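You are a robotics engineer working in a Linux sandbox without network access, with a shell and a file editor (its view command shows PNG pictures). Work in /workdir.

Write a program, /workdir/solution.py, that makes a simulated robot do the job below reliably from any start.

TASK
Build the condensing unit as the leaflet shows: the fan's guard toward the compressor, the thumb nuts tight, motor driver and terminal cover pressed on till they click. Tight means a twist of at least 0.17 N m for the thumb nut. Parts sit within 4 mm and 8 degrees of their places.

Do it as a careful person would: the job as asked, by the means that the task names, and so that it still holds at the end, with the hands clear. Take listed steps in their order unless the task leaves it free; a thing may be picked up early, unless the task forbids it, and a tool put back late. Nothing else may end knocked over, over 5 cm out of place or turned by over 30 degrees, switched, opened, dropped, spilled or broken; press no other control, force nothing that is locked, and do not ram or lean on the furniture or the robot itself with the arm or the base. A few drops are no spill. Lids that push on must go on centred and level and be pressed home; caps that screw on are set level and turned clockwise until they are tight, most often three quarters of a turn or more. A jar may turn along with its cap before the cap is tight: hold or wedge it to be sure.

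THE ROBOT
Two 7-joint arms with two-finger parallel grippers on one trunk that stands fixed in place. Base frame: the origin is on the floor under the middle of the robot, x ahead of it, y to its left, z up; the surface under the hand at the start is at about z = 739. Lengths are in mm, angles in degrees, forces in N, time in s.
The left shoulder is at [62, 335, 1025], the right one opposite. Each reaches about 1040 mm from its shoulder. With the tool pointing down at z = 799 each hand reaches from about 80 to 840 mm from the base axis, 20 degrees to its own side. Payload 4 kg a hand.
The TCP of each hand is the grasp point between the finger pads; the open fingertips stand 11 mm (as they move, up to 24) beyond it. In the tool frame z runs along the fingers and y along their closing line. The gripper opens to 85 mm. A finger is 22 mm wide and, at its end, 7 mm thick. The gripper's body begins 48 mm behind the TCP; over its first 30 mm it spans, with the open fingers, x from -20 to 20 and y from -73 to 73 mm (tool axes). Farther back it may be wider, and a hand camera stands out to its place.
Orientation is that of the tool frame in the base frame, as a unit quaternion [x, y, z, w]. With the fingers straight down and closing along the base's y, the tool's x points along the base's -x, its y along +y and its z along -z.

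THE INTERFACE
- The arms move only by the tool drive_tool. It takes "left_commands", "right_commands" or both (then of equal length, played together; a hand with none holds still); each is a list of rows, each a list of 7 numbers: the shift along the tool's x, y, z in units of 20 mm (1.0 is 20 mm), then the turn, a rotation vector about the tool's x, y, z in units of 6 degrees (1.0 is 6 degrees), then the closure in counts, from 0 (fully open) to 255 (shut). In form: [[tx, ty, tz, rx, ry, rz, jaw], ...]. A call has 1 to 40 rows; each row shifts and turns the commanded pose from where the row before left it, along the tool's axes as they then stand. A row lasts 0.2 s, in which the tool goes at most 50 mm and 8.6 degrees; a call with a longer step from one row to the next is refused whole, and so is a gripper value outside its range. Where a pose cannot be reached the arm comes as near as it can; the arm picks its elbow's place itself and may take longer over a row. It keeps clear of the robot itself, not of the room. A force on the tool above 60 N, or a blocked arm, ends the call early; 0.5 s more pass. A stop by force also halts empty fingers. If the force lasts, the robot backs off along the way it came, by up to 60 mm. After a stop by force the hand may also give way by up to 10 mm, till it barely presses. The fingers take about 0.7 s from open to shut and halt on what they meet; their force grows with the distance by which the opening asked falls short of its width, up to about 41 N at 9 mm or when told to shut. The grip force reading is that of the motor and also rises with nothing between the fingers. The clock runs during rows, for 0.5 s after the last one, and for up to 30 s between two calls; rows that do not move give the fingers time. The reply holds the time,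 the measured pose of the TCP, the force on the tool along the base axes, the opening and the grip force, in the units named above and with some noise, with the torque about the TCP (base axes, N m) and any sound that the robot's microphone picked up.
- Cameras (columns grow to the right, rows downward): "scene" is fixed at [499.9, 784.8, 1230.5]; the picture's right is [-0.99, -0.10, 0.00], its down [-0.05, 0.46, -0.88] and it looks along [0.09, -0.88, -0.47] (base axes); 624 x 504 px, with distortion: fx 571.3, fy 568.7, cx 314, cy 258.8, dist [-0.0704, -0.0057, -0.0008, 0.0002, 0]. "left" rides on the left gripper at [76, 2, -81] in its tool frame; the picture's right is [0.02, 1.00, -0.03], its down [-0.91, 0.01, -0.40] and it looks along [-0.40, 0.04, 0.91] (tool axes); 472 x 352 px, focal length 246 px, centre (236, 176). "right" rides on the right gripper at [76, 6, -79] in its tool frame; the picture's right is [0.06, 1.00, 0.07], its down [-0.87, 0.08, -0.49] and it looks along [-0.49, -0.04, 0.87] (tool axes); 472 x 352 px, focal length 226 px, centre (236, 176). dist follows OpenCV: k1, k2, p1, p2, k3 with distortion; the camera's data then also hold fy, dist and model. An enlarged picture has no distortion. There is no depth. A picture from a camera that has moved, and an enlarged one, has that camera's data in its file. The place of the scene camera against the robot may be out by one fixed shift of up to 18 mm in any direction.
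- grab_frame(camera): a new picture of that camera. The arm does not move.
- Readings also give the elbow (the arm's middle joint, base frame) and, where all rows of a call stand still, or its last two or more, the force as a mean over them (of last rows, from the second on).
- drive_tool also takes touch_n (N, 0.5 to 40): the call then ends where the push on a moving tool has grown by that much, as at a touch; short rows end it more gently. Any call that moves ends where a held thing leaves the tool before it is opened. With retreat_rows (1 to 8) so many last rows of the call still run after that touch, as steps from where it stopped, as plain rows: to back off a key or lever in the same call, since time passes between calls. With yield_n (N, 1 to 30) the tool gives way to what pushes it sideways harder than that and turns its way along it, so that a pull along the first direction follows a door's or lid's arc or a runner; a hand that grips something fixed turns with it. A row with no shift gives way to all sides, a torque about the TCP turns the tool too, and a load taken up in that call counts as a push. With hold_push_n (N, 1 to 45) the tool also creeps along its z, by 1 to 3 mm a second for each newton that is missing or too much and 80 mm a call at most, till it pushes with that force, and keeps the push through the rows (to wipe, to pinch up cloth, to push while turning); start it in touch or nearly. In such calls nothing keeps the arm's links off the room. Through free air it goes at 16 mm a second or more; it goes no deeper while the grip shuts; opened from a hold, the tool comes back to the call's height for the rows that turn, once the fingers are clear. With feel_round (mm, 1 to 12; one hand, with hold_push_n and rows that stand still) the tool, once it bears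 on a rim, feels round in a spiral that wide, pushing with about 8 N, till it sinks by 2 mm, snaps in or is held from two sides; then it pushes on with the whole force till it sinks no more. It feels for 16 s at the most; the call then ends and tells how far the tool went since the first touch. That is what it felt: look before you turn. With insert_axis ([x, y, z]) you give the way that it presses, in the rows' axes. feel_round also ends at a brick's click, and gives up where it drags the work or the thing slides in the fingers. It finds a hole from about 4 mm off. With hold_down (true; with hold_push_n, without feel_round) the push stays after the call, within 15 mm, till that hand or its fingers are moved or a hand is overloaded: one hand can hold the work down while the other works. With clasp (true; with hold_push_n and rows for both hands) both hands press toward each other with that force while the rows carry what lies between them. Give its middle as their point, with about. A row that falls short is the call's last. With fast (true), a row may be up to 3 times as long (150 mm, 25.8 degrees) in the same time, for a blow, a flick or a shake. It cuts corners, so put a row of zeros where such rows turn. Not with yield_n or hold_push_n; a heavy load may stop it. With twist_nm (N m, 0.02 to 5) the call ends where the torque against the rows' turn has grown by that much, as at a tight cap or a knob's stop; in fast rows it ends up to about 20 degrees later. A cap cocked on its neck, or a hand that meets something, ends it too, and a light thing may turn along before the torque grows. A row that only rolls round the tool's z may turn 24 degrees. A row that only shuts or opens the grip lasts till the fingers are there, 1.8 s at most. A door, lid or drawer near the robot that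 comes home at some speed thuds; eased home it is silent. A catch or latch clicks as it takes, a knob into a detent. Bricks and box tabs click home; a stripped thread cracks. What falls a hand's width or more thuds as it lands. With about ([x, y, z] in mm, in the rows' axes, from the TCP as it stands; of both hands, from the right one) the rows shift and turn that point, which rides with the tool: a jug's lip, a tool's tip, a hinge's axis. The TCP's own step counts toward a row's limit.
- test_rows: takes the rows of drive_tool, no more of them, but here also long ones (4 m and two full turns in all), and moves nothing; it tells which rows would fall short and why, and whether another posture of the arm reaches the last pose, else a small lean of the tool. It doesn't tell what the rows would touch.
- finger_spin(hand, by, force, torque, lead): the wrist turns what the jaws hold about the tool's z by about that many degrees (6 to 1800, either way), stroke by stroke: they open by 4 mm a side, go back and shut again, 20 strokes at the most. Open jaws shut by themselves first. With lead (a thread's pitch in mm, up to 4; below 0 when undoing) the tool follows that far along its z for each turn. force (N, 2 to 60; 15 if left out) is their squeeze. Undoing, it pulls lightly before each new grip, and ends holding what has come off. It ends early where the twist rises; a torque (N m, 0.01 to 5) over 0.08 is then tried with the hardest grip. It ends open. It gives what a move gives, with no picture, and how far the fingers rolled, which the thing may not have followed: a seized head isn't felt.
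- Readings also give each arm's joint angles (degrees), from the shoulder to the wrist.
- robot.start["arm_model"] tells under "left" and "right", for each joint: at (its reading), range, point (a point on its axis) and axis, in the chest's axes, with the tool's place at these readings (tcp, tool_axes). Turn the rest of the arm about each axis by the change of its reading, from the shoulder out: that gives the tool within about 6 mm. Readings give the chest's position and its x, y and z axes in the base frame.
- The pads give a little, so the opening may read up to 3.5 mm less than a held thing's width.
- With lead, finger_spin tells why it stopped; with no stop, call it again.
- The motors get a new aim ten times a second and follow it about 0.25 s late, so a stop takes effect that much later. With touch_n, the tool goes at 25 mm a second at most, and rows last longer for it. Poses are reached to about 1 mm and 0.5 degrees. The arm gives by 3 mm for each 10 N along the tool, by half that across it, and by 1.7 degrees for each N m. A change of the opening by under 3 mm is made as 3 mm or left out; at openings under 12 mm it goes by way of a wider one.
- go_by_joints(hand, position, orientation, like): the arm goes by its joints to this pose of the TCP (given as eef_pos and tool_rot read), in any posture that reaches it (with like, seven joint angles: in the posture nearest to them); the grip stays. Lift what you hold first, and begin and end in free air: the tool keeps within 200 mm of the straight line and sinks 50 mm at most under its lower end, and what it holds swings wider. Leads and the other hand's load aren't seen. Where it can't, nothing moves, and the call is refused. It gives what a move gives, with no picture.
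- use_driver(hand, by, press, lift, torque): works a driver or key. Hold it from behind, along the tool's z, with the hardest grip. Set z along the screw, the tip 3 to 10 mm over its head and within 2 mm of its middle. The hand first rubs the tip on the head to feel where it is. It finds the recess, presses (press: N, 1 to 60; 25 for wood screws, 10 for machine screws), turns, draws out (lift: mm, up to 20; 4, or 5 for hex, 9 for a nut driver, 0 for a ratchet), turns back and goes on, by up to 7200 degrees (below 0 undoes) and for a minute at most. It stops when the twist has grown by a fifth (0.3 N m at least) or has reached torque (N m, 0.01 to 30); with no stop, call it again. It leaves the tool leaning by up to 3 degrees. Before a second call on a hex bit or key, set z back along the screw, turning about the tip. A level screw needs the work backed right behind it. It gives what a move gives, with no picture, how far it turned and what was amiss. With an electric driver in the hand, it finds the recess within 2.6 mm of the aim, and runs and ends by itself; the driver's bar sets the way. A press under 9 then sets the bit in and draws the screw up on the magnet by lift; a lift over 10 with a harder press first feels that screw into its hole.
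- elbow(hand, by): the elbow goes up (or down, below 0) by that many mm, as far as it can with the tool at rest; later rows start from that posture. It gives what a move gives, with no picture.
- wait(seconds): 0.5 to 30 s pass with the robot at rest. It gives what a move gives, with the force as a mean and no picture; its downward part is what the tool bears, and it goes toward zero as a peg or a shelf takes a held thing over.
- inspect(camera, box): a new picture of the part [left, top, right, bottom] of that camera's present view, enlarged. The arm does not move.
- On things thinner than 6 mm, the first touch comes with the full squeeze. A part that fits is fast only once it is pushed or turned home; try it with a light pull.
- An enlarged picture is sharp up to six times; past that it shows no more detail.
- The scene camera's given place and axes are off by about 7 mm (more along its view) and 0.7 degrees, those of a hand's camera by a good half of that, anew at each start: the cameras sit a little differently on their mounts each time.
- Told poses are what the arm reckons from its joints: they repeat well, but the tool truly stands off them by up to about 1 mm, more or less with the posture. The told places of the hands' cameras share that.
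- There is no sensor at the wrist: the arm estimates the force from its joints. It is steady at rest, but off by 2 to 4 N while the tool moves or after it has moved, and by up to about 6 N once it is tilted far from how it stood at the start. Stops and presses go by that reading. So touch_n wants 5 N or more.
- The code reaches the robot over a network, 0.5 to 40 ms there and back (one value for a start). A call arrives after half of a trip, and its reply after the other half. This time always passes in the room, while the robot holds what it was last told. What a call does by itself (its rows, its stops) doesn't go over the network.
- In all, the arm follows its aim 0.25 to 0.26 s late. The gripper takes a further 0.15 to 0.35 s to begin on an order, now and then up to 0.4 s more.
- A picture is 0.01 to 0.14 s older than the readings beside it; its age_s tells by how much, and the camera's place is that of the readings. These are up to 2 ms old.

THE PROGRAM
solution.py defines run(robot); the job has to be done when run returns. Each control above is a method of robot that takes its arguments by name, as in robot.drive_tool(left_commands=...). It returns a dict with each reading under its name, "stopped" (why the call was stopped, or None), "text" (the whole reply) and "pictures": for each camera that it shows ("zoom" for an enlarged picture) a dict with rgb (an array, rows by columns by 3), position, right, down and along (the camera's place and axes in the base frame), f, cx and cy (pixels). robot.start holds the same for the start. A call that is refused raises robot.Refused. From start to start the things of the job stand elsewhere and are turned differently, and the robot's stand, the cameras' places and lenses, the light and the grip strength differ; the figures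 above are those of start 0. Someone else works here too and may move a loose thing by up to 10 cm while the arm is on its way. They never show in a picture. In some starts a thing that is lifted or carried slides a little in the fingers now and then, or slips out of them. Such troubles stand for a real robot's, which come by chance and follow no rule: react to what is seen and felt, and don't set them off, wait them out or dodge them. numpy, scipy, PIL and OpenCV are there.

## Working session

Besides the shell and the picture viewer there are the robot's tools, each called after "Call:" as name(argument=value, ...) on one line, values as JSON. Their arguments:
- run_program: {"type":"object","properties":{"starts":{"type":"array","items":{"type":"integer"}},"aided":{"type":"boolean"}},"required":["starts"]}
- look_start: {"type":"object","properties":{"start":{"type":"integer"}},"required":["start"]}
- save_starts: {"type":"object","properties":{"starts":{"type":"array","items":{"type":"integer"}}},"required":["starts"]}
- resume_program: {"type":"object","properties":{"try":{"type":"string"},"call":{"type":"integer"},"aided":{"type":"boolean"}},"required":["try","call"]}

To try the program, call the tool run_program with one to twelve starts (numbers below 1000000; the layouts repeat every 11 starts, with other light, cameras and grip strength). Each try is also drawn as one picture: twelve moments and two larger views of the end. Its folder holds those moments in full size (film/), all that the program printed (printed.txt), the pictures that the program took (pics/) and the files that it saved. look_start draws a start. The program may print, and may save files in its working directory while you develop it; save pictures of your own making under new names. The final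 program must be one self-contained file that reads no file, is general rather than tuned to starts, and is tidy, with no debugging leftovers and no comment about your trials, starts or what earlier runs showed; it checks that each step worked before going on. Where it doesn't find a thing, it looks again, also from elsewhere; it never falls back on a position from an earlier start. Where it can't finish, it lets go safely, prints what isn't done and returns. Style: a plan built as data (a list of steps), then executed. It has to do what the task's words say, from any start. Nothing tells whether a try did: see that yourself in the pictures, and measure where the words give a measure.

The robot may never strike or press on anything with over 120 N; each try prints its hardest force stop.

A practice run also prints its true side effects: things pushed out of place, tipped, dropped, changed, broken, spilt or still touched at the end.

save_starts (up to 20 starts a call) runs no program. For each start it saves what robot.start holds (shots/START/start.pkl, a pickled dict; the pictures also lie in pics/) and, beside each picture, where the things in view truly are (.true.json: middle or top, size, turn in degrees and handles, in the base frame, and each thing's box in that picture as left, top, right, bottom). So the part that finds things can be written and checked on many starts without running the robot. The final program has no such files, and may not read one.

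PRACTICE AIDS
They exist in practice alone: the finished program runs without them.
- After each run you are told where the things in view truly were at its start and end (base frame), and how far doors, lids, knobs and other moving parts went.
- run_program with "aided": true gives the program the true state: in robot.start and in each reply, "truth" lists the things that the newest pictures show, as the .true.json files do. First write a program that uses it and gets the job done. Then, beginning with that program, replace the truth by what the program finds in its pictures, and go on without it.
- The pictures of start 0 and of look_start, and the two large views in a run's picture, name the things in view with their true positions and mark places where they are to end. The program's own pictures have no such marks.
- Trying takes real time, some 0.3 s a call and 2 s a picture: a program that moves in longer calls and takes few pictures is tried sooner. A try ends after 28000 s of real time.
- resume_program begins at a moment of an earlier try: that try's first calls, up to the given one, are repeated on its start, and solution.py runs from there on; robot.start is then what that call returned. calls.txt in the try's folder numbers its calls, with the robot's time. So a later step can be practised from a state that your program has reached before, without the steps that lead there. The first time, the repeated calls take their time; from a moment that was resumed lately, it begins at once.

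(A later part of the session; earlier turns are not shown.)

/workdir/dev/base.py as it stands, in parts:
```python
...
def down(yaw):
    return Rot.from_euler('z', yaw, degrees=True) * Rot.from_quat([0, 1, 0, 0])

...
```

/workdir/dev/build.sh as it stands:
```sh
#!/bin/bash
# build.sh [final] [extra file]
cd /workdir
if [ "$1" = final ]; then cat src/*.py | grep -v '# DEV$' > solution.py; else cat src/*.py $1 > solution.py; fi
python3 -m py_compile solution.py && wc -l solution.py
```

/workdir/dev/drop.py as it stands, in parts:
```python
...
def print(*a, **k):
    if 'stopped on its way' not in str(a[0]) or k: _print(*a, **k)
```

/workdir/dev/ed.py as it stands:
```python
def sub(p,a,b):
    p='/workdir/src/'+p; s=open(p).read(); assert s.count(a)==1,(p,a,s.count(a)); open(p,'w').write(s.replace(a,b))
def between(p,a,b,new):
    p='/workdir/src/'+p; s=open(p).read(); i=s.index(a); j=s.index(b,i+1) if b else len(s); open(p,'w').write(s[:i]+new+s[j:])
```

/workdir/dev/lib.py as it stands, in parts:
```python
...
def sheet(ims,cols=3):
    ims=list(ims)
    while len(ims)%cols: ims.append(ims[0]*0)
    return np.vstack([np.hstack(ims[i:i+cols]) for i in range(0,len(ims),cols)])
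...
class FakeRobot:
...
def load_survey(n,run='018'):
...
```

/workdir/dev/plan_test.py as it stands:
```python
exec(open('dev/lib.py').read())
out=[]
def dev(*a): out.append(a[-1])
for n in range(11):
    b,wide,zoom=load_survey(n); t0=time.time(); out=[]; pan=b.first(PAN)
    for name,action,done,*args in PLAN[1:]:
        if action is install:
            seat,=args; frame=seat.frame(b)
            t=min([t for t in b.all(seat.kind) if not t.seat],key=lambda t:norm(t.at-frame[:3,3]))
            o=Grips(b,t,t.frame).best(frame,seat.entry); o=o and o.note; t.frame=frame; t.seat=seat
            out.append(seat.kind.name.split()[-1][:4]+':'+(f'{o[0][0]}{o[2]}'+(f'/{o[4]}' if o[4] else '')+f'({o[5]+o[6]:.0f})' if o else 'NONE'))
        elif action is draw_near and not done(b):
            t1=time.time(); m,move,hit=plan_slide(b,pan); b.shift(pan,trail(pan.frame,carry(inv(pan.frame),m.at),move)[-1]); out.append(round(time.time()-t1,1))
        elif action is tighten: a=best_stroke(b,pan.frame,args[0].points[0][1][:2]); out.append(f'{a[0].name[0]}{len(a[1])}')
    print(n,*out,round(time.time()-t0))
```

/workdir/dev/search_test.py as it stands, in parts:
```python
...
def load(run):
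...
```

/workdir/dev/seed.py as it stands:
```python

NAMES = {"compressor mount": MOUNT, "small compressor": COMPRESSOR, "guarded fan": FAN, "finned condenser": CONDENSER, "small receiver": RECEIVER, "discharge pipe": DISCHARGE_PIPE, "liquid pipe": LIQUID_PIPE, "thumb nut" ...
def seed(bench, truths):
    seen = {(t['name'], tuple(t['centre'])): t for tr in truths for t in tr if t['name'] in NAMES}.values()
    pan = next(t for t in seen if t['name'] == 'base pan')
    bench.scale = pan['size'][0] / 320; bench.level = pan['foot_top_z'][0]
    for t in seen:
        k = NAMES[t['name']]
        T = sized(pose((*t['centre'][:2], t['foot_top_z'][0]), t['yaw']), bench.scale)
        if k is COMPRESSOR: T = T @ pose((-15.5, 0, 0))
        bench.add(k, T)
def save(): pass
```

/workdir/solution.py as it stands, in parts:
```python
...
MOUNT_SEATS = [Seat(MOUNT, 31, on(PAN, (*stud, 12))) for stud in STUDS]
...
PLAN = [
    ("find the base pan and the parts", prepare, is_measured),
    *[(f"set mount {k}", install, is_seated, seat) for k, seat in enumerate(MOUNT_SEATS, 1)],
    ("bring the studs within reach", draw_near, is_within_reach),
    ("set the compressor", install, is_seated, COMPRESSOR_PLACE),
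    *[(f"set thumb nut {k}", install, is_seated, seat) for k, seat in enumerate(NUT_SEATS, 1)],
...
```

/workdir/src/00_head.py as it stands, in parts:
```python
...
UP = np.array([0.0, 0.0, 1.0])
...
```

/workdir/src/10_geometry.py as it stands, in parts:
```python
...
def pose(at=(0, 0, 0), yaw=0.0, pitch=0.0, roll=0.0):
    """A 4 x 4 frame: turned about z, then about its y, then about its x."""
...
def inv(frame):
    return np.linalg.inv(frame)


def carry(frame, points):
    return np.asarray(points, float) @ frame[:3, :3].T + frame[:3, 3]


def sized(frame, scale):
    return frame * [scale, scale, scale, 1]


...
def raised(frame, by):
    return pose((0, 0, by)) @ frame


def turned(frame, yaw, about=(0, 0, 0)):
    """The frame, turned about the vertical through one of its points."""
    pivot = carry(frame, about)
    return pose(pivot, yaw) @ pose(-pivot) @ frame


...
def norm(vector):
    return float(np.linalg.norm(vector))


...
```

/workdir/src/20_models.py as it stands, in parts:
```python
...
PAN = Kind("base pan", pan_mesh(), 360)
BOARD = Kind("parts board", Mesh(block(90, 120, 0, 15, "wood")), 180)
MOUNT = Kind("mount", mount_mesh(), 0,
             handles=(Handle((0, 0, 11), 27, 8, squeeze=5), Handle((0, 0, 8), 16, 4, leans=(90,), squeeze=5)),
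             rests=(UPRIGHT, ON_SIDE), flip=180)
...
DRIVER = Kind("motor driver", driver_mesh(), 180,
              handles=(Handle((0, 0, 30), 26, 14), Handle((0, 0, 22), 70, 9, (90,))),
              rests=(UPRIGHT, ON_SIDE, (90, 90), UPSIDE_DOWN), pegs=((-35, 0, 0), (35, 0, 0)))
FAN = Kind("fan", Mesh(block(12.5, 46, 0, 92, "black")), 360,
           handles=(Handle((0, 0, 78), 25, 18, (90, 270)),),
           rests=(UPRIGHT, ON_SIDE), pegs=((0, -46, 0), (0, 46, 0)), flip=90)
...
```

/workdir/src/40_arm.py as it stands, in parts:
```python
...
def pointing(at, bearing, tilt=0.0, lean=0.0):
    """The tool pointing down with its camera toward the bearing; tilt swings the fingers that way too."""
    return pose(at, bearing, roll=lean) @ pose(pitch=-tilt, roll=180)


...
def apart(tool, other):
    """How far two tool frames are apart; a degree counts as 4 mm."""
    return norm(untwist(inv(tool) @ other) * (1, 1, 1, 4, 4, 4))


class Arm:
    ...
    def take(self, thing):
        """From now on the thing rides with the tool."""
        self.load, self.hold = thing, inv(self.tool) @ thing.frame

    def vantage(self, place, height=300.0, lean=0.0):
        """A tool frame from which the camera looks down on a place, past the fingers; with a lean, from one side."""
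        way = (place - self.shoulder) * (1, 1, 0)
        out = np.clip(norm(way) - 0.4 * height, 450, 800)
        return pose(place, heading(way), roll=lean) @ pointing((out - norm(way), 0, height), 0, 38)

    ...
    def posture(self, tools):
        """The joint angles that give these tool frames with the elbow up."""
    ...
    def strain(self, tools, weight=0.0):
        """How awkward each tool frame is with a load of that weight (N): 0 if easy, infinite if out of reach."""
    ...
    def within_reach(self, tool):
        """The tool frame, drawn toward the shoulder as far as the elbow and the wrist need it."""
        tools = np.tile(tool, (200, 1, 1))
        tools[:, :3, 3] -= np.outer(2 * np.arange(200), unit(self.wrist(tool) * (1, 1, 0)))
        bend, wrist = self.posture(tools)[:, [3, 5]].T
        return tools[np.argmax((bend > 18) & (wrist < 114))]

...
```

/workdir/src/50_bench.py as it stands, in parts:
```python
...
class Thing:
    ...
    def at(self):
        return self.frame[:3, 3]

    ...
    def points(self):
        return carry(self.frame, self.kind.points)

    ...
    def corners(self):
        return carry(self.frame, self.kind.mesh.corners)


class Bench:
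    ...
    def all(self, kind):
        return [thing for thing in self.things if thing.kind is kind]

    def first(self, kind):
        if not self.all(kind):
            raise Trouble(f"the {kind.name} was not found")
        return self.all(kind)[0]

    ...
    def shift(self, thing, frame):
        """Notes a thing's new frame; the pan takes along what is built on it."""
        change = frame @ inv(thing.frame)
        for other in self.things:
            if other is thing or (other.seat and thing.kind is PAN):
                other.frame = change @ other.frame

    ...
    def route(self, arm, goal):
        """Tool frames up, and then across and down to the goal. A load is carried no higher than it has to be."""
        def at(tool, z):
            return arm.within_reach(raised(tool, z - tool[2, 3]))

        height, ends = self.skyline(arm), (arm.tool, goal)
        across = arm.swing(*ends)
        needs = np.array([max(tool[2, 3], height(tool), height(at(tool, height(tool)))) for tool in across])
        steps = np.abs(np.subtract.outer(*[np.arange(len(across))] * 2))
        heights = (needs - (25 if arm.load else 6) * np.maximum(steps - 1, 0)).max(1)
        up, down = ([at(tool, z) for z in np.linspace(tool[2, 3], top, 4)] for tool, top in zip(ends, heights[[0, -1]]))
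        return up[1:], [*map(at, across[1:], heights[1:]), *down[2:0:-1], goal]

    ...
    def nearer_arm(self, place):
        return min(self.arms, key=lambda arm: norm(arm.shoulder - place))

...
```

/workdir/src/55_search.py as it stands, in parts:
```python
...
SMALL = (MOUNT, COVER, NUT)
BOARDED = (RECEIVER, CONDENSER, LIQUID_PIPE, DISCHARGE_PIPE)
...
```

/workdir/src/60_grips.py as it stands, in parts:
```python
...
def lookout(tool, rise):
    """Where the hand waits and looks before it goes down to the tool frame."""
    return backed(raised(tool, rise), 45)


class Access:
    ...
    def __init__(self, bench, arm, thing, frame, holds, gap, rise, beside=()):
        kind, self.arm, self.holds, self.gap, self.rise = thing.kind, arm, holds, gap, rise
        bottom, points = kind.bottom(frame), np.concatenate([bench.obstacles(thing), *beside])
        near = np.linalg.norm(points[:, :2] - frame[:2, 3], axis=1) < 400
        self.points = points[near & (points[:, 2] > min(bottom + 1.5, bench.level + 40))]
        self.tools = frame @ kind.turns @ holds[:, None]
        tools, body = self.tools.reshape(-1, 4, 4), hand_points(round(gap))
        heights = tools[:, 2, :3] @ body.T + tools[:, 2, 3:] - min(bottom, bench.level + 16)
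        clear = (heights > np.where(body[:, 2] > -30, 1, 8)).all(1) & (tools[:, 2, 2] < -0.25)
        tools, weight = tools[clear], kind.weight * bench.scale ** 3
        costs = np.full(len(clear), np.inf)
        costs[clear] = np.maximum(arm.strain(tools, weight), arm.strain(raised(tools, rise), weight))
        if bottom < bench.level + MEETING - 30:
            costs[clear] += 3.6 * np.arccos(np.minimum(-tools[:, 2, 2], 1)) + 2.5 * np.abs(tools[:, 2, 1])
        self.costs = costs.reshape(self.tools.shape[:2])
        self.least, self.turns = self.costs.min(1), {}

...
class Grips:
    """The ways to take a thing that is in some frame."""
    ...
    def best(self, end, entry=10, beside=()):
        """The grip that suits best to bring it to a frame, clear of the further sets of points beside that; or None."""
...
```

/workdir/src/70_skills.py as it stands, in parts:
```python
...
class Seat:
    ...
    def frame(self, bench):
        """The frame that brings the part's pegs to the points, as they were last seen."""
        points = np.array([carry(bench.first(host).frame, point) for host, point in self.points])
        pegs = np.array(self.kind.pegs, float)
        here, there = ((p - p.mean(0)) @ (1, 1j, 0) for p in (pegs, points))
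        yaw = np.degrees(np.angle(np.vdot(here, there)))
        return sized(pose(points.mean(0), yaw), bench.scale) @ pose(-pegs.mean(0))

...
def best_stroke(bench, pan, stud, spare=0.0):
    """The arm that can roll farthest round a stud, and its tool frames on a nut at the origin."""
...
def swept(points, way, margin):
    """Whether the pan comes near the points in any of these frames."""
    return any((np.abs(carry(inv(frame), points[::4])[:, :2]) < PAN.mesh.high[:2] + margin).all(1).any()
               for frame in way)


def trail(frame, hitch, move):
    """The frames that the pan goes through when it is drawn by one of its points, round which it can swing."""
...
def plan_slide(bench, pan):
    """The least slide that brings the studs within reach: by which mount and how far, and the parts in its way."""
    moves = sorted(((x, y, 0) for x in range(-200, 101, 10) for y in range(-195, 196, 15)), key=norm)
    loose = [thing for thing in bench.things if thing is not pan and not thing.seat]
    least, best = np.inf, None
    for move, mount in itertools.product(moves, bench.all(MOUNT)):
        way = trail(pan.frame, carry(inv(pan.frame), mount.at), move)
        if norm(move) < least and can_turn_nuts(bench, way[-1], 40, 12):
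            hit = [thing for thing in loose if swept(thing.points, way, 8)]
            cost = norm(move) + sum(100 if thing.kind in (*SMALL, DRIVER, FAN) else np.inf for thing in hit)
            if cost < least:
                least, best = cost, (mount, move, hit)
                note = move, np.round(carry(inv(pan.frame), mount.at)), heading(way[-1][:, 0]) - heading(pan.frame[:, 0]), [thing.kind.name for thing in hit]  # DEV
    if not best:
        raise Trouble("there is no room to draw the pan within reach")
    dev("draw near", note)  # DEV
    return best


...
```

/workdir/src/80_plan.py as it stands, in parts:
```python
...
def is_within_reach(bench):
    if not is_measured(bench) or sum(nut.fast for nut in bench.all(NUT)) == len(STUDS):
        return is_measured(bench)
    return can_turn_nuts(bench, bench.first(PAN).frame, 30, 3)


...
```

```bash
cd /workdir && cat > dev/route_test.py <<'E'
exec(open('dev/lib.py').read())
def dev(*a): pass
R=np.array(FakeRobot(0).start['arm_model']['left']['range']); print(R.T)
def go(b,arm,goal,tag):
    t0=time.time(); up,on=b.route(arm,goal); dt=time.time()-t0
    tools=np.array([arm.tool,*up,*on]); q=arm.posture(tools)
    rng=np.array(FakeRobot(0).start['arm_model'][arm.name]['range'])
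    over=np.maximum(q-rng[:,1],rng[:,0]-q).max(0); jump=np.abs(np.diff(q,axis=0)).max()
    step=max(apart(a,c) for a,c in zip(tools,tools[1:]))
    if over.max()>-3 or jump>25 or dt>1.5 or q[:,5].min()<8: print('  ',tag,arm.name,'over',over.round(),'jump',round(jump),'step',round(step),'j6min',round(q[:,5].min()),'n',len(tools),'dt',round(dt,1))
    arm.tool=goal; T.append(dt)
T=[]
for n in range(11):
    b,wide,zoom=load_survey(n); pan=b.first(PAN); print(n)
    for arm in b.arms:
        arm.tool=arm.home
        for bear in (45,10,-25): go(b,arm,pointing(arm.shoulder + carry(pose(yaw=bear*arm.side), (500, 0, 70)), bear*arm.side, 38),'survey')
        go(b,arm,arm.vantage(pan.at),'gauge')
    for t in b.things:
        for lean in (0,-24,24):
            arm=b.nearer_arm(t.at); go(b,arm,arm.within_reach(arm.vantage(np.r_[t.at[:2],b.level],260,lean)),'look '+t.kind.name)
    for name,action,done,*args in PLAN[1:]:
        if action is install:
            seat,=args; frame=seat.frame(b)
            t=min([t for t in b.all(seat.kind) if not t.seat],key=lambda t:norm(t.at-frame[:3,3]))
            g=Grips(b,t,t.frame).best(frame,seat.entry)
            if g:
                arm=g.arm
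                for o in b.arms:
                    if o is not arm and apart(o.tool,o.home)>1: go(b,o,o.home,'park')
                go(b,arm,lookout(t.frame@g.take,20),'to '+name)
                arm.tool=t.frame@g.take; arm.take(t); arm.tool=raised(arm.tool,g.handle.lift); t.frame=arm.tool@arm.hold
                go(b,arm,lookout(frame@g.turn@inv(arm.hold),seat.entry+8),'carry '+name); arm.load=None
            t.frame=frame; t.seat=seat
        elif action is draw_near and not done(b):
            m,move,hit=plan_slide(b,pan); b.shift(pan,trail(pan.frame,carry(inv(pan.frame),m.at),move)[-1])
        elif action is tighten:
            arm,h=best_stroke(b,pan.frame,args[0].points[0][1][:2]); go(b,arm,pose(args[0].frame(b)[:3,3]+30*UP)@h[-1],name)
print(np.percentile(T,[50,90,100]))
E
timeout 560 python3 dev/route_test.py
```

```text
[[-175. -126. -175.    2. -175. -117. -175.]
 [ 175.  126.  175.  145.  175.  117.  175.]]
0
1
2
3
4
5
6
   carry set the liquid pipe left over [-136.  -56. -175.    2. -156.   -8.  -80.] jump 19 step 30 j6min 95 n 40 dt 0.0
   to set the discharge pipe left over [-136.  -56. -175.    2. -151.   -8.  -80.] jump 19 step 20 j6min 75 n 54 dt 0.1
7
8
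9
   carry set the motor driver left over [-160.  -43. -175.    2. -144.    9.  -44.] jump 25 step 39 j6min 49 n 29 dt 0.0
   to set the terminal cover left over [-150.  -43. -175.    2. -169.    9. -162.] jump 25 step 33 j6min 71 n 24 dt 0.0
10
   carry set the discharge pipe right over [-124.  -46. -175.  -20. -118.  -58.  -89.] jump 20 step 30 j6min 7 n 40 dt 0.1
[0.03 0.05 0.11]
```

```bash
cd /workdir && timeout 280 python3 dev/plan_test.py > /tmp/pt_a.txt & 
cd /workdir && sleep 3; cp src/60_grips.py /tmp/60_grips.bak; python3 - <<'E'
exec(open('dev/ed.py').read())
sub('60_grips.py','''        costs[clear] = np.maximum(arm.strain(tools, weight), arm.strain(raised(tools, rise), weight))
''','''        costs[clear] = np.maximum(arm.strain(tools, weight), arm.strain(raised(tools, rise), weight))
        costs[clear] += 10 * np.isinf(arm.strain(lookout(tools, rise)))
''')
E
timeout 280 python3 dev/plan_test.py > /tmp/pt_b.txt; wait; cat /tmp/pt_a.txt; echo; cat /tmp/pt_b.txt
```

```text
0 moun:r18(3) moun:r6(1) moun:r0(0) ((-70, -15, 0), array([ 47., -36.,  12.]), -8.820495244164093, []) 0.9 comp:r0(0) nut:r0(2) nut:r0(1) nut:r6(1) r51 r50 r60 driv:r0(4) cove:r0(4) fan:l12(2) rece:l6(1) cond:l24(10) pipe:l6(3) pipe:l22/-0.4(13) 7
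1 moun:l18(2) moun:r12(2) moun:l6(1) ((-60, 30, 0), array([47., 72., 12.]), -10.580764621080377, []) 1.1 comp:l42(22) nut:l0(3) nut:r12(2) nut:l24(3) l54 l54 l71 driv:r30(9) cove:r18(6) fan:l12(2) rece:l0(0) cond:l18(10) pipe:l0(1) pipe:l12(4) 7
2 moun:r24(4) moun:r12(2) moun:r6(1) ((-140, 90, 0), array([ 47., -36.,  12.]), -28.287123295752536, []) 2.1 comp:r6(1) nut:r0(1) nut:r6(1) nut:r0(1) r52 l52 r71 driv:r6(4) cove:r0(4) fan:l24(3) rece:l0(0) cond:l0(8) pipe:l0(1) pipe:l18(7) 9
3 moun:l6(1) moun:r12(4) moun:r6(1) ((-30, 0, 0), array([ 47., -36.,  12.]), -4.3884672249275525, []) 0.9 comp:r30(4) nut:l0(5) nut:r6(1) nut:l0(0) l51 l51 r71 driv:r-42(10) cove:r12(5) fan:l0(0) rece:l0(0) cond:l0(8) pipe:l0(2) pipe:l0(2) 8
4 moun:l30(4) moun:r18(3) moun:r6(1) ((-120, 0, 0), array([ 47., -36.,  12.]), -17.529903560002168, ['thumb nut']) 3.0 comp:r12(2) nut:NONE nut:r0(1) nut:r0(1) r16 r55 r71 driv:r0(3) cove:r0(4) fan:l0(0) rece:l6(2) cond:l0(7) pipe:l0(1) pipe:l-23/-0.4(13) 13
5 moun:r18(2) moun:r6(1) moun:r0(0) ((-90, 0, 0), array([47., 72., 12.]), -13.143029638617776, []) 0.9 comp:r6(1) nut:r0(2) nut:r0(1) nut:r0(1) r54 r51 r71 driv:r0(3) cove:r0(4) fan:l18(2) rece:l6(1) cond:l18(8) pipe:l0(1) pipe:l-23/0.4(12) 3
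6 moun:r12(2) moun:r0(0) moun:r0(0) ((-30, -15, 0), array([47., 72., 12.]), -6.908167176145724, []) 0.9 comp:r6(1) nut:r0(3) nut:r0(1) nut:r0(1) r54 r54 r71 driv:r0(3) cove:r0(4) fan:l18(2) rece:l6(2) cond:l18(8) pipe:l-18(6) pipe:l23/0.4(14) 3
7 moun:l18(2) moun:r18(2) moun:r12(2) ((-100, 0, 0), array([ 47., -36.,  12.]), -14.692370258731714, []) 1.4 comp:r-54(8) nut:l12(12) nut:l0(0) nut:r0(1) l18 l56 r71 driv:r12(5) cove:r6(4) fan:l0(0) rece:l0(0) cond:l0(6) pipe:l0(1) pipe:l0(2) 7
8 moun:r18(3) moun:r6(1) moun:r0(1) ((-80, 0, 0), array([ 47., -36.,  12.]), -9.549678260099014, []) 1.1 comp:r6(1) nut:r0(2) nut:r0(3) nut:r0(1) r52 r52 r71 driv:r0(4) cove:r0(4) fan:l12(2) rece:l0(0) cond:l0(8) pipe:l0(1) pipe:l22/-0.4(13) 9
9 moun:l0(0) moun:l0(0) moun:l0(0) comp:l12(2) nut:l-6(1) nut:l0(0) nut:l6(1) l18 l54 l58 driv:l-30(9) cove:l0(4) fan:l0(0) rece:l0(0) cond:l0(8) pipe:l0(1) pipe:l0(1) 6
10 moun:r6(1) moun:r0(0) moun:r0(0) ((-20, 0, 0), array([ 47., -36.,  12.]), -1.2010134149933407, []) 0.8 comp:r12(2) nut:r0(4) nut:r0(1) nut:r0(1) r18 r50 r71 driv:r0(2) cove:r0(3) fan:l30(4) rece:l18(2) cond:l30(11) pipe:r24(5) pipe:r47/-0.4(19) 8

0 moun:r18(3) moun:r6(1) moun:r0(0) ((-70, -15, 0), array([ 47., -36.,  12.]), -8.820495244164093, []) 0.9 comp:r0(0) nut:r0(2) nut:r0(1) nut:r6(1) r51 r50 r60 driv:r0(4) cove:r0(4) fan:l12(2) rece:l6(1) cond:l24(10) pipe:l6(3) pipe:l22/-0.4(13) 8
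1 moun:l18(2) moun:r12(2) moun:l6(1) ((-60, 30, 0), array([47., 72., 12.]), -10.580764621080377, []) 0.8 comp:l42(22) nut:l0(3) nut:r12(2) nut:l24(3) l54 l54 l71 driv:r30(9) cove:r18(6) fan:l12(2) rece:l0(0) cond:l18(10) pipe:l0(1) pipe:l12(4) 7
2 moun:r24(4) moun:r12(2) moun:r6(1) ((-140, 90, 0), array([ 47., -36.,  12.]), -28.287123295752536, []) 1.8 comp:r6(1) nut:r0(1) nut:r6(1) nut:r0(1) r52 l52 r71 driv:r6(4) cove:r0(4) fan:l24(3) rece:l0(0) cond:l0(8) pipe:l0(1) pipe:l-23/0.4(12) 9
3 moun:l6(1) moun:r12(4) moun:r6(1) ((-30, 0, 0), array([ 47., -36.,  12.]), -4.3884672249275525, []) 0.8 comp:r30(4) nut:l0(5) nut:r6(1) nut:l0(0) l51 l51 r71 driv:r-42(10) cove:r12(5) fan:l0(0) rece:l0(0) cond:l0(8) pipe:l0(2) pipe:l0(2) 8
4 moun:l30(4) moun:r18(3) moun:r6(1) ((-120, 0, 0), array([ 47., -36.,  12.]), -17.529903560002168, ['thumb nut']) 2.5 comp:r12(2) nut:NONE nut:r0(1) nut:r0(1) r16 r55 r71 driv:r0(3) cove:r0(4) fan:l0(0) rece:l6(2) cond:l0(7) pipe:l0(1) pipe:l-23/-0.4(13) 13
5 moun:r18(2) moun:r6(1) moun:r0(0) ((-90, 0, 0), array([47., 72., 12.]), -13.143029638617776, []) 1.1 comp:r6(1) nut:r0(2) nut:r0(1) nut:r0(1) r54 r51 r71 driv:r0(3) cove:r0(4) fan:l18(2) rece:l6(1) cond:l18(8) pipe:l0(1) pipe:l-23/0.4(12) 3
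6 moun:r12(2) moun:r0(0) moun:r0(0) ((-30, -15, 0), array([47., 72., 12.]), -6.908167176145724, []) 0.9 comp:r6(1) nut:r0(3) nut:r0(1) nut:r0(1) r54 r54 r71 driv:r0(3) cove:r0(4) fan:l18(2) rece:l6(2) cond:l18(8) pipe:r-48(9) pipe:l23/0.4(14) 3
7 moun:l18(2) moun:r18(2) moun:r12(2) ((-100, 0, 0), array([ 47., -36.,  12.]), -14.692370258731714, []) 0.9 comp:r-54(8) nut:l18(13) nut:l0(0) nut:r0(1) l18 l56 r71 driv:r12(5) cove:r6(4) fan:l0(0) rece:l0(0) cond:l0(6) pipe:l0(1) pipe:l0(2) 7
8 moun:r18(3) moun:r6(1) moun:r0(1) ((-80, 0, 0), array([ 47., -36.,  12.]), -9.549678260099014, []) 0.9 comp:r6(1) nut:r0(2) nut:r0(3) nut:r0(1) r52 r52 r71 driv:r0(4) cove:r0(4) fan:l12(2) rece:l0(0) cond:l0(8) pipe:l0(1) pipe:l22/-0.4(13) 9
9 moun:l0(0) moun:l0(0) moun:l0(0) comp:l12(2) nut:l-6(1) nut:l0(0) nut:l6(1) l18 l54 l58 driv:l-24(10) cove:l0(4) fan:l0(0) rece:l0(0) cond:l0(8) pipe:l0(1) pipe:l0(1) 6
10 moun:r6(1) moun:r0(0) moun:r0(0) ((-20, 0, 0), array([ 47., -36.,  12.]), -1.2010134149933407, []) 0.7 comp:r12(2) nut:r0(4) nut:r0(1) nut:r0(1) r18 r50 r71 driv:r0(2) cove:r0(3) fan:l30(4) rece:l18(2) cond:l30(11) pipe:r24(5) pipe:r47/-0.4(19) 7
```

```bash
cd /workdir && python3 - <<'E'
exec(open('dev/ed.py').read())
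sub('50_bench.py','''*down[2:0:-1], goal]''','''*down[2::-1]]''')
E
cat dev/seed.py
```

```text
NAMES = {"compressor mount": MOUNT, "small compressor": COMPRESSOR, "guarded fan": FAN, "finned condenser": CONDENSER, "small receiver": RECEIVER, "discharge pipe": DISCHARGE_PIPE, "liquid pipe": LIQUID_PIPE, "thumb nut": NUT, "terminal cover": COVER, "motor driver": DRIVER, "base pan": PAN, "parts board": BOARD}
def seed(bench, truths):
    seen = {(t['name'], tuple(t['centre'])): t for tr in truths for t in tr if t['name'] in NAMES}.values()
    pan = next(t for t in seen if t['name'] == 'base pan')
    bench.scale = pan['size'][0] / 320; bench.level = pan['foot_top_z'][0]
    for t in seen:
        k = NAMES[t['name']]
        T = sized(pose((*t['centre'][:2], t['foot_top_z'][0]), t['yaw']), bench.scale)
        if k is COMPRESSOR: T = T @ pose((-15.5, 0, 0))
        bench.add(k, T)
def save(): pass
```

Call:
save_starts(starts=[3000,3001,3002,3003,3004,3005,3006,3007,3008,3009,3010,3011,3012,3013,3014,3015,3016,3017,3018,3019])

```text
shots/3000: start.pkl, pics/000_scene.true.json, pics/000_right.true.json, pics/000_left.true.json
shots/3001: start.pkl, pics/000_scene.true.json, pics/000_right.true.json, pics/000_left.true.json
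shots/3002: start.pkl, pics/000_scene.true.json, pics/000_right.true.json, pics/000_left.true.json
shots/3003: start.pkl, pics/000_scene.true.json, pics/000_right.true.json, pics/000_left.true.json
shots/3004: start.pkl, pics/000_scene.true.json, pics/000_right.true.json, pics/000_left.true.json
shots/3005: start.pkl, pics/000_scene.true.json, pics/000_right.true.json, pics/000_left.true.json
shots/3006: start.pkl, pics/000_scene.true.json, pics/000_right.true.json, pics/000_left.true.json
shots/3007: start.pkl, pics/000_scene.true.json, pics/000_right.true.json, pics/000_left.true.json
shots/3008: start.pkl, pics/000_scene.true.json, pics/000_right.true.json, pics/000_left.true.json
shots/3009: start.pkl, pics/000_scene.true.json, pics/000_right.true.json, pics/000_left.true.json
shots/3010: start.pkl, pics/000_scene.true.json, pics/000_right.true.json, pics/000_left.true.json
shots/3011: start.pkl, pics/000_scene.true.json, pics/000_right.true.json, pics/000_left.true.json
shots/3012: start.pkl, pics/000_scene.true.json, pics/000_right.true.json, pics/000_left.true.json
shots/3013: start.pkl, pics/000_scene.true.json, pics/000_right.true.json, pics/000_left.true.json
shots/3014: start.pkl, pics/000_scene.true.json, pics/000_right.true.json, pics/000_left.true.json
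shots/3015: start.pkl, pics/000_scene.true.json, pics/000_right.true.json, pics/000_left.true.json
shots/3016: start.pkl, pics/000_scene.true.json, pics/000_right.true.json, pics/000_left.true.json
shots/3017: start.pkl, pics/000_scene.true.json, pics/000_right.true.json, pics/000_left.true.json
shots/3018: start.pkl, pics/000_scene.true.json, pics/000_right.true.json, pics/000_left.true.json
shots/3019: start.pkl, pics/000_scene.true.json, pics/000_right.true.json, pics/000_left.true.json
```

Call:
save_starts(starts=[3020,3021,3022,3023,3024,3025,3026,3027,3028,3029,3030,3031,3032,3033,3034,3035,3036,3037,3038,3039])

```text
shots/3020: start.pkl, pics/000_scene.true.json, pics/000_right.true.json, pics/000_left.true.json
shots/3021: start.pkl, pics/000_scene.true.json, pics/000_right.true.json, pics/000_left.true.json
shots/3022: start.pkl, pics/000_scene.true.json, pics/000_right.true.json, pics/000_left.true.json
shots/3023: start.pkl, pics/000_scene.true.json, pics/000_right.true.json, pics/000_left.true.json
shots/3024: start.pkl, pics/000_scene.true.json, pics/000_right.true.json, pics/000_left.true.json
shots/3025: start.pkl, pics/000_scene.true.json, pics/000_right.true.json, pics/000_left.true.json
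shots/3026: start.pkl, pics/000_scene.true.json, pics/000_right.true.json, pics/000_left.true.json
shots/3027: start.pkl, pics/000_scene.true.json, pics/000_right.true.json, pics/000_left.true.json
shots/3028: start.pkl, pics/000_scene.true.json, pics/000_right.true.json, pics/000_left.true.json
shots/3029: start.pkl, pics/000_scene.true.json, pics/000_right.true.json, pics/000_left.true.json
shots/3030: start.pkl, pics/000_scene.true.json, pics/000_right.true.json, pics/000_left.true.json
shots/3031: start.pkl, pics/000_scene.true.json, pics/000_right.true.json, pics/000_left.true.json
shots/3032: start.pkl, pics/000_scene.true.json, pics/000_right.true.json, pics/000_left.true.json
shots/3033: start.pkl, pics/000_scene.true.json, pics/000_right.true.json, pics/000_left.true.json
shots/3034: start.pkl, pics/000_scene.true.json, pics/000_right.true.json, pics/000_left.true.json
shots/3035: start.pkl, pics/000_scene.true.json, pics/000_right.true.json, pics/000_left.true.json
shots/3036: start.pkl, pics/000_scene.true.json, pics/000_right.true.json, pics/000_left.true.json
shots/3037: start.pkl, pics/000_scene.true.json, pics/000_right.true.json, pics/000_left.true.json
shots/3038: start.pkl, pics/000_scene.true.json, pics/000_right.true.json, pics/000_left.true.json
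shots/3039: start.pkl, pics/000_scene.true.json, pics/000_right.true.json, pics/000_left.true.json
```

Call:
save_starts(starts=[3040,3041,3042,3043,3044,3045,3046,3047,3048,3049,3050,3051,3052,3053,3054,3055,3056,3057,3058,3059])

```text
shots/3040: start.pkl, pics/000_scene.true.json, pics/000_right.true.json, pics/000_left.true.json
shots/3041: start.pkl, pics/000_scene.true.json, pics/000_right.true.json, pics/000_left.true.json
shots/3042: start.pkl, pics/000_scene.true.json, pics/000_right.true.json, pics/000_left.true.json
shots/3043: start.pkl, pics/000_scene.true.json, pics/000_right.true.json, pics/000_left.true.json
shots/3044: start.pkl, pics/000_scene.true.json, pics/000_right.true.json, pics/000_left.true.json
shots/3045: start.pkl, pics/000_scene.true.json, pics/000_right.true.json, pics/000_left.true.json
shots/3046: start.pkl, pics/000_scene.true.json, pics/000_right.true.json, pics/000_left.true.json
shots/3047: start.pkl, pics/000_scene.true.json, pics/000_right.true.json, pics/000_left.true.json
shots/3048: start.pkl, pics/000_scene.true.json, pics/000_right.true.json, pics/000_left.true.json
shots/3049: start.pkl, pics/000_scene.true.json, pics/000_right.true.json, pics/000_left.true.json
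shots/3050: start.pkl, pics/000_scene.true.json, pics/000_right.true.json, pics/000_left.true.json
shots/3051: start.pkl, pics/000_scene.true.json, pics/000_right.true.json, pics/000_left.true.json
shots/3052: start.pkl, pics/000_scene.true.json, pics/000_right.true.json, pics/000_left.true.json
shots/3053: start.pkl, pics/000_scene.true.json, pics/000_right.true.json, pics/000_left.true.json
shots/3054: start.pkl, pics/000_scene.true.json, pics/000_right.true.json, pics/000_left.true.json
shots/3055: start.pkl, pics/000_scene.true.json, pics/000_right.true.json, pics/000_left.true.json
shots/3056: start.pkl, pics/000_scene.true.json, pics/000_right.true.json, pics/000_left.true.json
shots/3057: start.pkl, pics/000_scene.true.json, pics/000_right.true.json, pics/000_left.true.json
shots/3058: start.pkl, pics/000_scene.true.json, pics/000_right.true.json, pics/000_left.true.json
shots/3059: start.pkl, pics/000_scene.true.json, pics/000_right.true.json, pics/000_left.true.json
```

```bash
cd /workdir && python3 - <<'E'
import json,glob,pickle
from collections import Counter
exec(open('dev/lib.py').read())
rows=[]
for n in range(3000,3060):
    tr=[json.load(open(f)) for f in sorted(glob.glob(f'shots/{n}/pics/*.true.json'))]
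    tr=[t if isinstance(t,list) else t.get('things',t) for t in tr]
    seen={(t['name'],tuple(t['centre'])):t for x in tr for t in x if t['name'] in NAMES}.values()
    pan=next((t for t in seen if t['name']=='base pan'),None)
    rows.append((n%11,n,len(seen),pan and (round(pan['size'][0]/320,3),pan['centre'],pan['yaw'])))
for r in sorted(rows): print(*r)
E
```

```text
0 3003 16 (0.941, [742.0, -101.0, 759.0], -80.0)
0 3014 16 (0.941, [742.0, -101.0, 759.0], -80.0)
0 3025 16 (0.941, [742.0, -101.0, 759.0], -80.0)
0 3036 14 None
0 3047 16 (0.941, [742.0, -101.0, 759.0], -80.0)
0 3058 16 (0.941, [742.0, -101.0, 759.0], -80.0)
1 3004 16 (1.003, [766.0, 165.0, 756.0], -127.0)
1 3015 16 (1.003, [766.0, 165.0, 756.0], -127.0)
1 3026 16 (1.003, [766.0, 165.0, 756.0], -127.0)
1 3037 16 (1.003, [766.0, 165.0, 756.0], -127.0)
1 3048 14 None
1 3059 14 None
2 3005 15 None
2 3016 16 (0.981, [764.0, -47.0, 756.0], -82.0)
2 3027 16 (0.981, [764.0, -47.0, 756.0], -82.0)
2 3038 16 (0.981, [764.0, -47.0, 756.0], -82.0)
2 3049 16 (0.981, [764.0, -47.0, 756.0], -82.0)
3 3006 16 (0.928, [684.0, 140.0, 766.0], -80.0)
3 3017 16 (0.928, [684.0, 140.0, 766.0], -80.0)
3 3028 16 (0.928, [684.0, 140.0, 766.0], -80.0)
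3 3039 16 (0.928, [684.0, 140.0, 766.0], -80.0)
3 3050 15 (0.928, [684.0, 140.0, 766.0], -80.0)
4 3007 15 (1.028, [752.0, 13.0, 759.0], -80.0)
4 3018 15 (1.028, [752.0, 13.0, 759.0], -80.0)
4 3029 14 None
4 3040 16 (1.028, [752.0, 13.0, 759.0], -80.0)
4 3051 16 (1.028, [752.0, 13.0, 759.0], -80.0)
5 3008 14 None
5 3019 15 None
5 3030 14 None
5 3041 16 (1.003, [738.0, -18.0, 766.0], -95.0)
5 3052 16 (1.003, [738.0, -18.0, 766.0], -95.0)
6 3009 15 (1.003, [720.0, -90.0, 763.0], -103.0)
6 3020 14 None
6 3031 15 (1.003, [720.0, -90.0, 763.0], -103.0)
6 3042 15 (1.003, [720.0, -90.0, 763.0], -103.0)
6 3053 14 None
7 3010 15 (1.075, [730.0, 138.0, 769.0], -83.0)
7 3021 15 (1.075, [730.0, 138.0, 769.0], -83.0)
7 3032 15 (1.075, [730.0, 138.0, 769.0], -83.0)
7 3043 15 (1.075, [730.0, 138.0, 769.0], -83.0)
7 3054 14 None
8 3000 16 (0.95, [728.0, 14.0, 754.0], -94.0)
8 3011 15 (0.95, [728.0, 14.0, 754.0], -94.0)
8 3022 15 (0.95, [728.0, 14.0, 754.0], -94.0)
8 3033 15 (0.95, [728.0, 14.0, 754.0], -94.0)
8 3044 16 (0.95, [728.0, 14.0, 754.0], -94.0)
8 3055 15 (0.95, [728.0, 14.0, 754.0], -94.0)
9 3001 15 (1.009, [523.0, 436.0, 759.0], -13.0)
9 3012 15 (1.009, [523.0, 436.0, 759.0], -13.0)
9 3023 15 (1.009, [523.0, 436.0, 759.0], -13.0)
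9 3034 16 (1.009, [523.0, 436.0, 759.0], -13.0)
9 3045 15 (1.009, [523.0, 436.0, 759.0], -13.0)
9 3056 16 (1.009, [523.0, 436.0, 759.0], -13.0)
10 3002 14 None
10 3013 16 (1.059, [740.0, -165.0, 763.0], -123.0)
10 3024 14 None
10 3035 14 None
10 3046 14 None
10 3057 14 None
```

```bash
cd /workdir && cat > dev/slide_test.py <<'E'
exec(open('dev/lib.py').read())
out=[]
def dev(*a): out.append(a[-1])
rng=np.random.default_rng(int(sys.argv[1])); ims=[]
def draw(b,im,col):
    for t in b.things:
        p=t.points[:,:2]; h=cv2.convexHull(np.c_[(700-p[:,1])/3,(1000-p[:,0])/3].astype(np.int32)); cv2.polylines(im,[h],True,col,1)
for n in range(11):
    b0,_,_=load_survey(n); F=[t.frame.copy() for t in b0.things]; b=b0; s0=b.scale
    for rep in range(2):
        for tries in range(200):
            s=rng.uniform(.92,1.08); b.scale=s
            pan=b.first(PAN); c=F[b.things.index(pan)][:3,3]
            for t,f in zip(b.things,F):
                t.frame=sized(f,s); 
            pan.frame=pose((*rng.uniform(-25,25,2),0))@turned(pan.frame,rng.uniform(-15,15))
            if not any(swept(t.points,[pan.frame],10) for t in b.things if t is not pan): break
        else: print(n,'no layout'); continue
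        im=np.zeros((230,470,3),np.uint8); draw(b,im,(120,120,120)); t0=time.time(); out=[]
        try:
            if not is_within_reach(b):
                for seat,t in zip(MOUNT_SEATS,b.all(MOUNT)): t.frame=seat.frame(b); t.seat=seat
                m,move,hit=plan_slide(b,pan); b.shift(pan,trail(pan.frame,carry(inv(pan.frame),m.at),move)[-1])
        except Trouble as e: out.append(str(e))
        for t in b.things: t.seat=None
        draw(b,im,(0,255,0)); cv2.line(im,(0,170),(470,170),(0,0,255)); cv2.putText(im,f'{n} {s:.2f}',(5,15),0,.5,(255,255,255)); ims.append(im)
        print(n,round(s,2),*out,round(time.time()-t0),'min x',round(pan.corners[:,0].min()),flush=True)
cv2.imwrite(f'view/slide{sys.argv[1]}.png',sheet(ims,4))
E
grep -n "def sized" -A4 src/10_geometry.py; (timeout 560 python3 dev/slide_test.py 1 > /tmp/s1.txt 2>&1 &) ; timeout 560 python3 dev/slide_test.py 2 > /tmp/s2.txt 2>&1; sleep 15; cat /tmp/s1.txt /tmp/s2.txt | sed 's/array//' | cut -c1-140
```

```text
34:def sized(frame, scale):
35-    return frame * [scale, scale, scale, 1]
36-
37-
38-def scale_of(frame):
0 1.0 ((-100, -15, 0), ([47., 72., 12.]), -7.622892016650582, []) 1 min x 535
0 0.97 ((-70, 0, 0), ([ 47., -36.,  12.]), -9.58876721143028, []) 1 min x 579
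1 1.01 ((-50, 0, 0), ([47., 72., 12.]), -10.201672883913673, []) 1 min x 521
1 0.97 ((-70, 30, 0), ([ 47., -36.,  12.]), -7.431682858968998, []) 1 min x 532
2 0.94 ((-90, -15, 0), ([47., 72., 12.]), -13.796415535159241, []) 1 min x 558
2 1.04 ((-150, 60, 0), ([47., 72., 12.]), 8.416382794895306, []) 1 min x 430
3 1.07 ((-50, 0, 0), ([47., 72., 12.]), -5.656235198790142, []) 1 min x 544
3 0.95 ((-50, -15, 0), ([ 47., -36.,  12.]), -4.534060945785384, []) 1 min x 558
4 1.02 ((-150, -15, 0), ([ 47., -36.,  12.]), -23.297323289414265, ['thumb nut']) 2 min x 531
4 0.93 ((-100, -15, 0), ([ 47., -36.,  12.]), -10.26189903439385, ['thumb nut']) 3 min x 533
5 0.94 ((-110, 0, 0), ([ 47., -36.,  12.]), -14.293844361268597, []) 1 min x 533
5 0.96 ((-70, 0, 0), ([ 47., -36.,  12.]), -9.265961167774208, []) 1 min x 534
6 1.03 ((-70, 0, 0), ([ 47., -36.,  12.]), -9.211484775216277, []) 1 min x 546
6 1.03 ((-20, 0, 0), ([47., 72., 12.]), -3.5719990454454518, []) 1 min x 529
7 0.94 ((-90, 0, 0), ([47., 72., 12.]), -7.283784428243351, []) 1 min x 533
7 0.95 ((-90, 0, 0), ([47., 72., 12.]), -6.073257421076818, []) 1 min x 506
8 0.98 ((-110, 0, 0), ([ 47., -36.,  12.]), -13.826584726991882, []) 1 min x 529
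8 1.0 ((-100, 30, 0), ([ 47., -36.,  12.]), -16.814434316041073, []) 1 min x 517
9 0.95 0 min x 372
9 1.02 0 min x 333
10 0.92 0 min x 565
10 0.92 0 min x 555
0 0.96 ((-50, -15, 0), ([ 47., -36.,  12.]), -4.538263311764382, []) 1 min x 578
0 1.02 ((-70, 0, 0), ([47., 72., 12.]), -9.46636266163027, []) 1 min x 565
1 0.96 ((-50, 30, 0), ([ 47., -36.,  12.]), -5.5837829919436786, []) 1 min x 542
1 0.99 ((-70, 30, 0), ([ 47., -36.,  12.]), -8.43148327486142, []) 1 min x 527
2 0.97 ((-130, -15, 0), ([ 47., -36.,  12.]), -17.57446652591203, []) 1 min x 565
2 0.94 ((-90, -15, 0), ([ 47., -36.,  12.]), -12.759467201682867, []) 1 min x 557
3 1.03 ((-50, 0, 0), ([ 47., -36.,  12.]), -7.143534496957869, []) 1 min x 562
3 1.0 ((-40, -15, 0), ([ 47., -36.,  12.]), -4.456503894508074, []) 1 min x 550
4 1.06 ((-140, -30, 0), ([47., 72., 12.]), -21.487692525417813, ['thumb nut']) 2 min x 495
4 1.03 ((-120, -15, 0), ([47., 72., 12.]), -18.84240772474665, ['thumb nut']) 3 min x 492
5 0.94 ((-60, 0, 0), ([ 47., -36.,  12.]), -6.963369761545991, []) 1 min x 534
5 0.95 ((-50, 0, 0), ([ 47., -36.,  12.]), -4.768638268189775, []) 1 min x 531
6 0.92 ((-40, 0, 0), ([47., 72., 12.]), -6.347853684100926, []) 1 min x 564
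6 1.0 ((-50, -15, 0), ([ 47., -36.,  12.]), -5.131162855881982, []) 1 min x 566
7 0.93 ((-80, -15, 0), ([ 47., -36.,  12.]), -11.347173659454967, []) 1 min x 539
7 0.92 ((-80, 0, 0), ([47., 72., 12.]), -5.388328281547658, []) 1 min x 514
8 0.94 ((-60, -15, 0), ([ 47., -36.,  12.]), -5.169718318801827, []) 1 min x 535
8 0.97 ((-50, 0, 0), ([ 47., -36.,  12.]), -5.615523659020809, []) 1 min x 535
9 0.99 0 min x 329
9 0.99 0 min x 368
10 0.93 0 min x 554
10 0.99 ((-30, 0, 0), ([ 47., -36.,  12.]), -1.8911529727977978, []) 1 min x 546
```

```bash
cd /workdir && grep -n "weight" src/20_models.py; python3 - <<'E'
exec(open('dev/ed.py').read())
sub('70_skills.py','''sum(100 if thing.kind in (*SMALL, DRIVER, FAN) else np.inf for thing in hit)''','''sum(np.inf if thing.kind in (BOARD, *BOARDED) else 100 + 20 * thing.kind.weight
                                    for thing in hit)''')
E
dev/build.sh
```

```text
104:    weight: float = 0           # N, where it matters
143:                  pegs=tuple(foot[:3, 3] for foot in FEET), weight=7)
2155 solution.py
```

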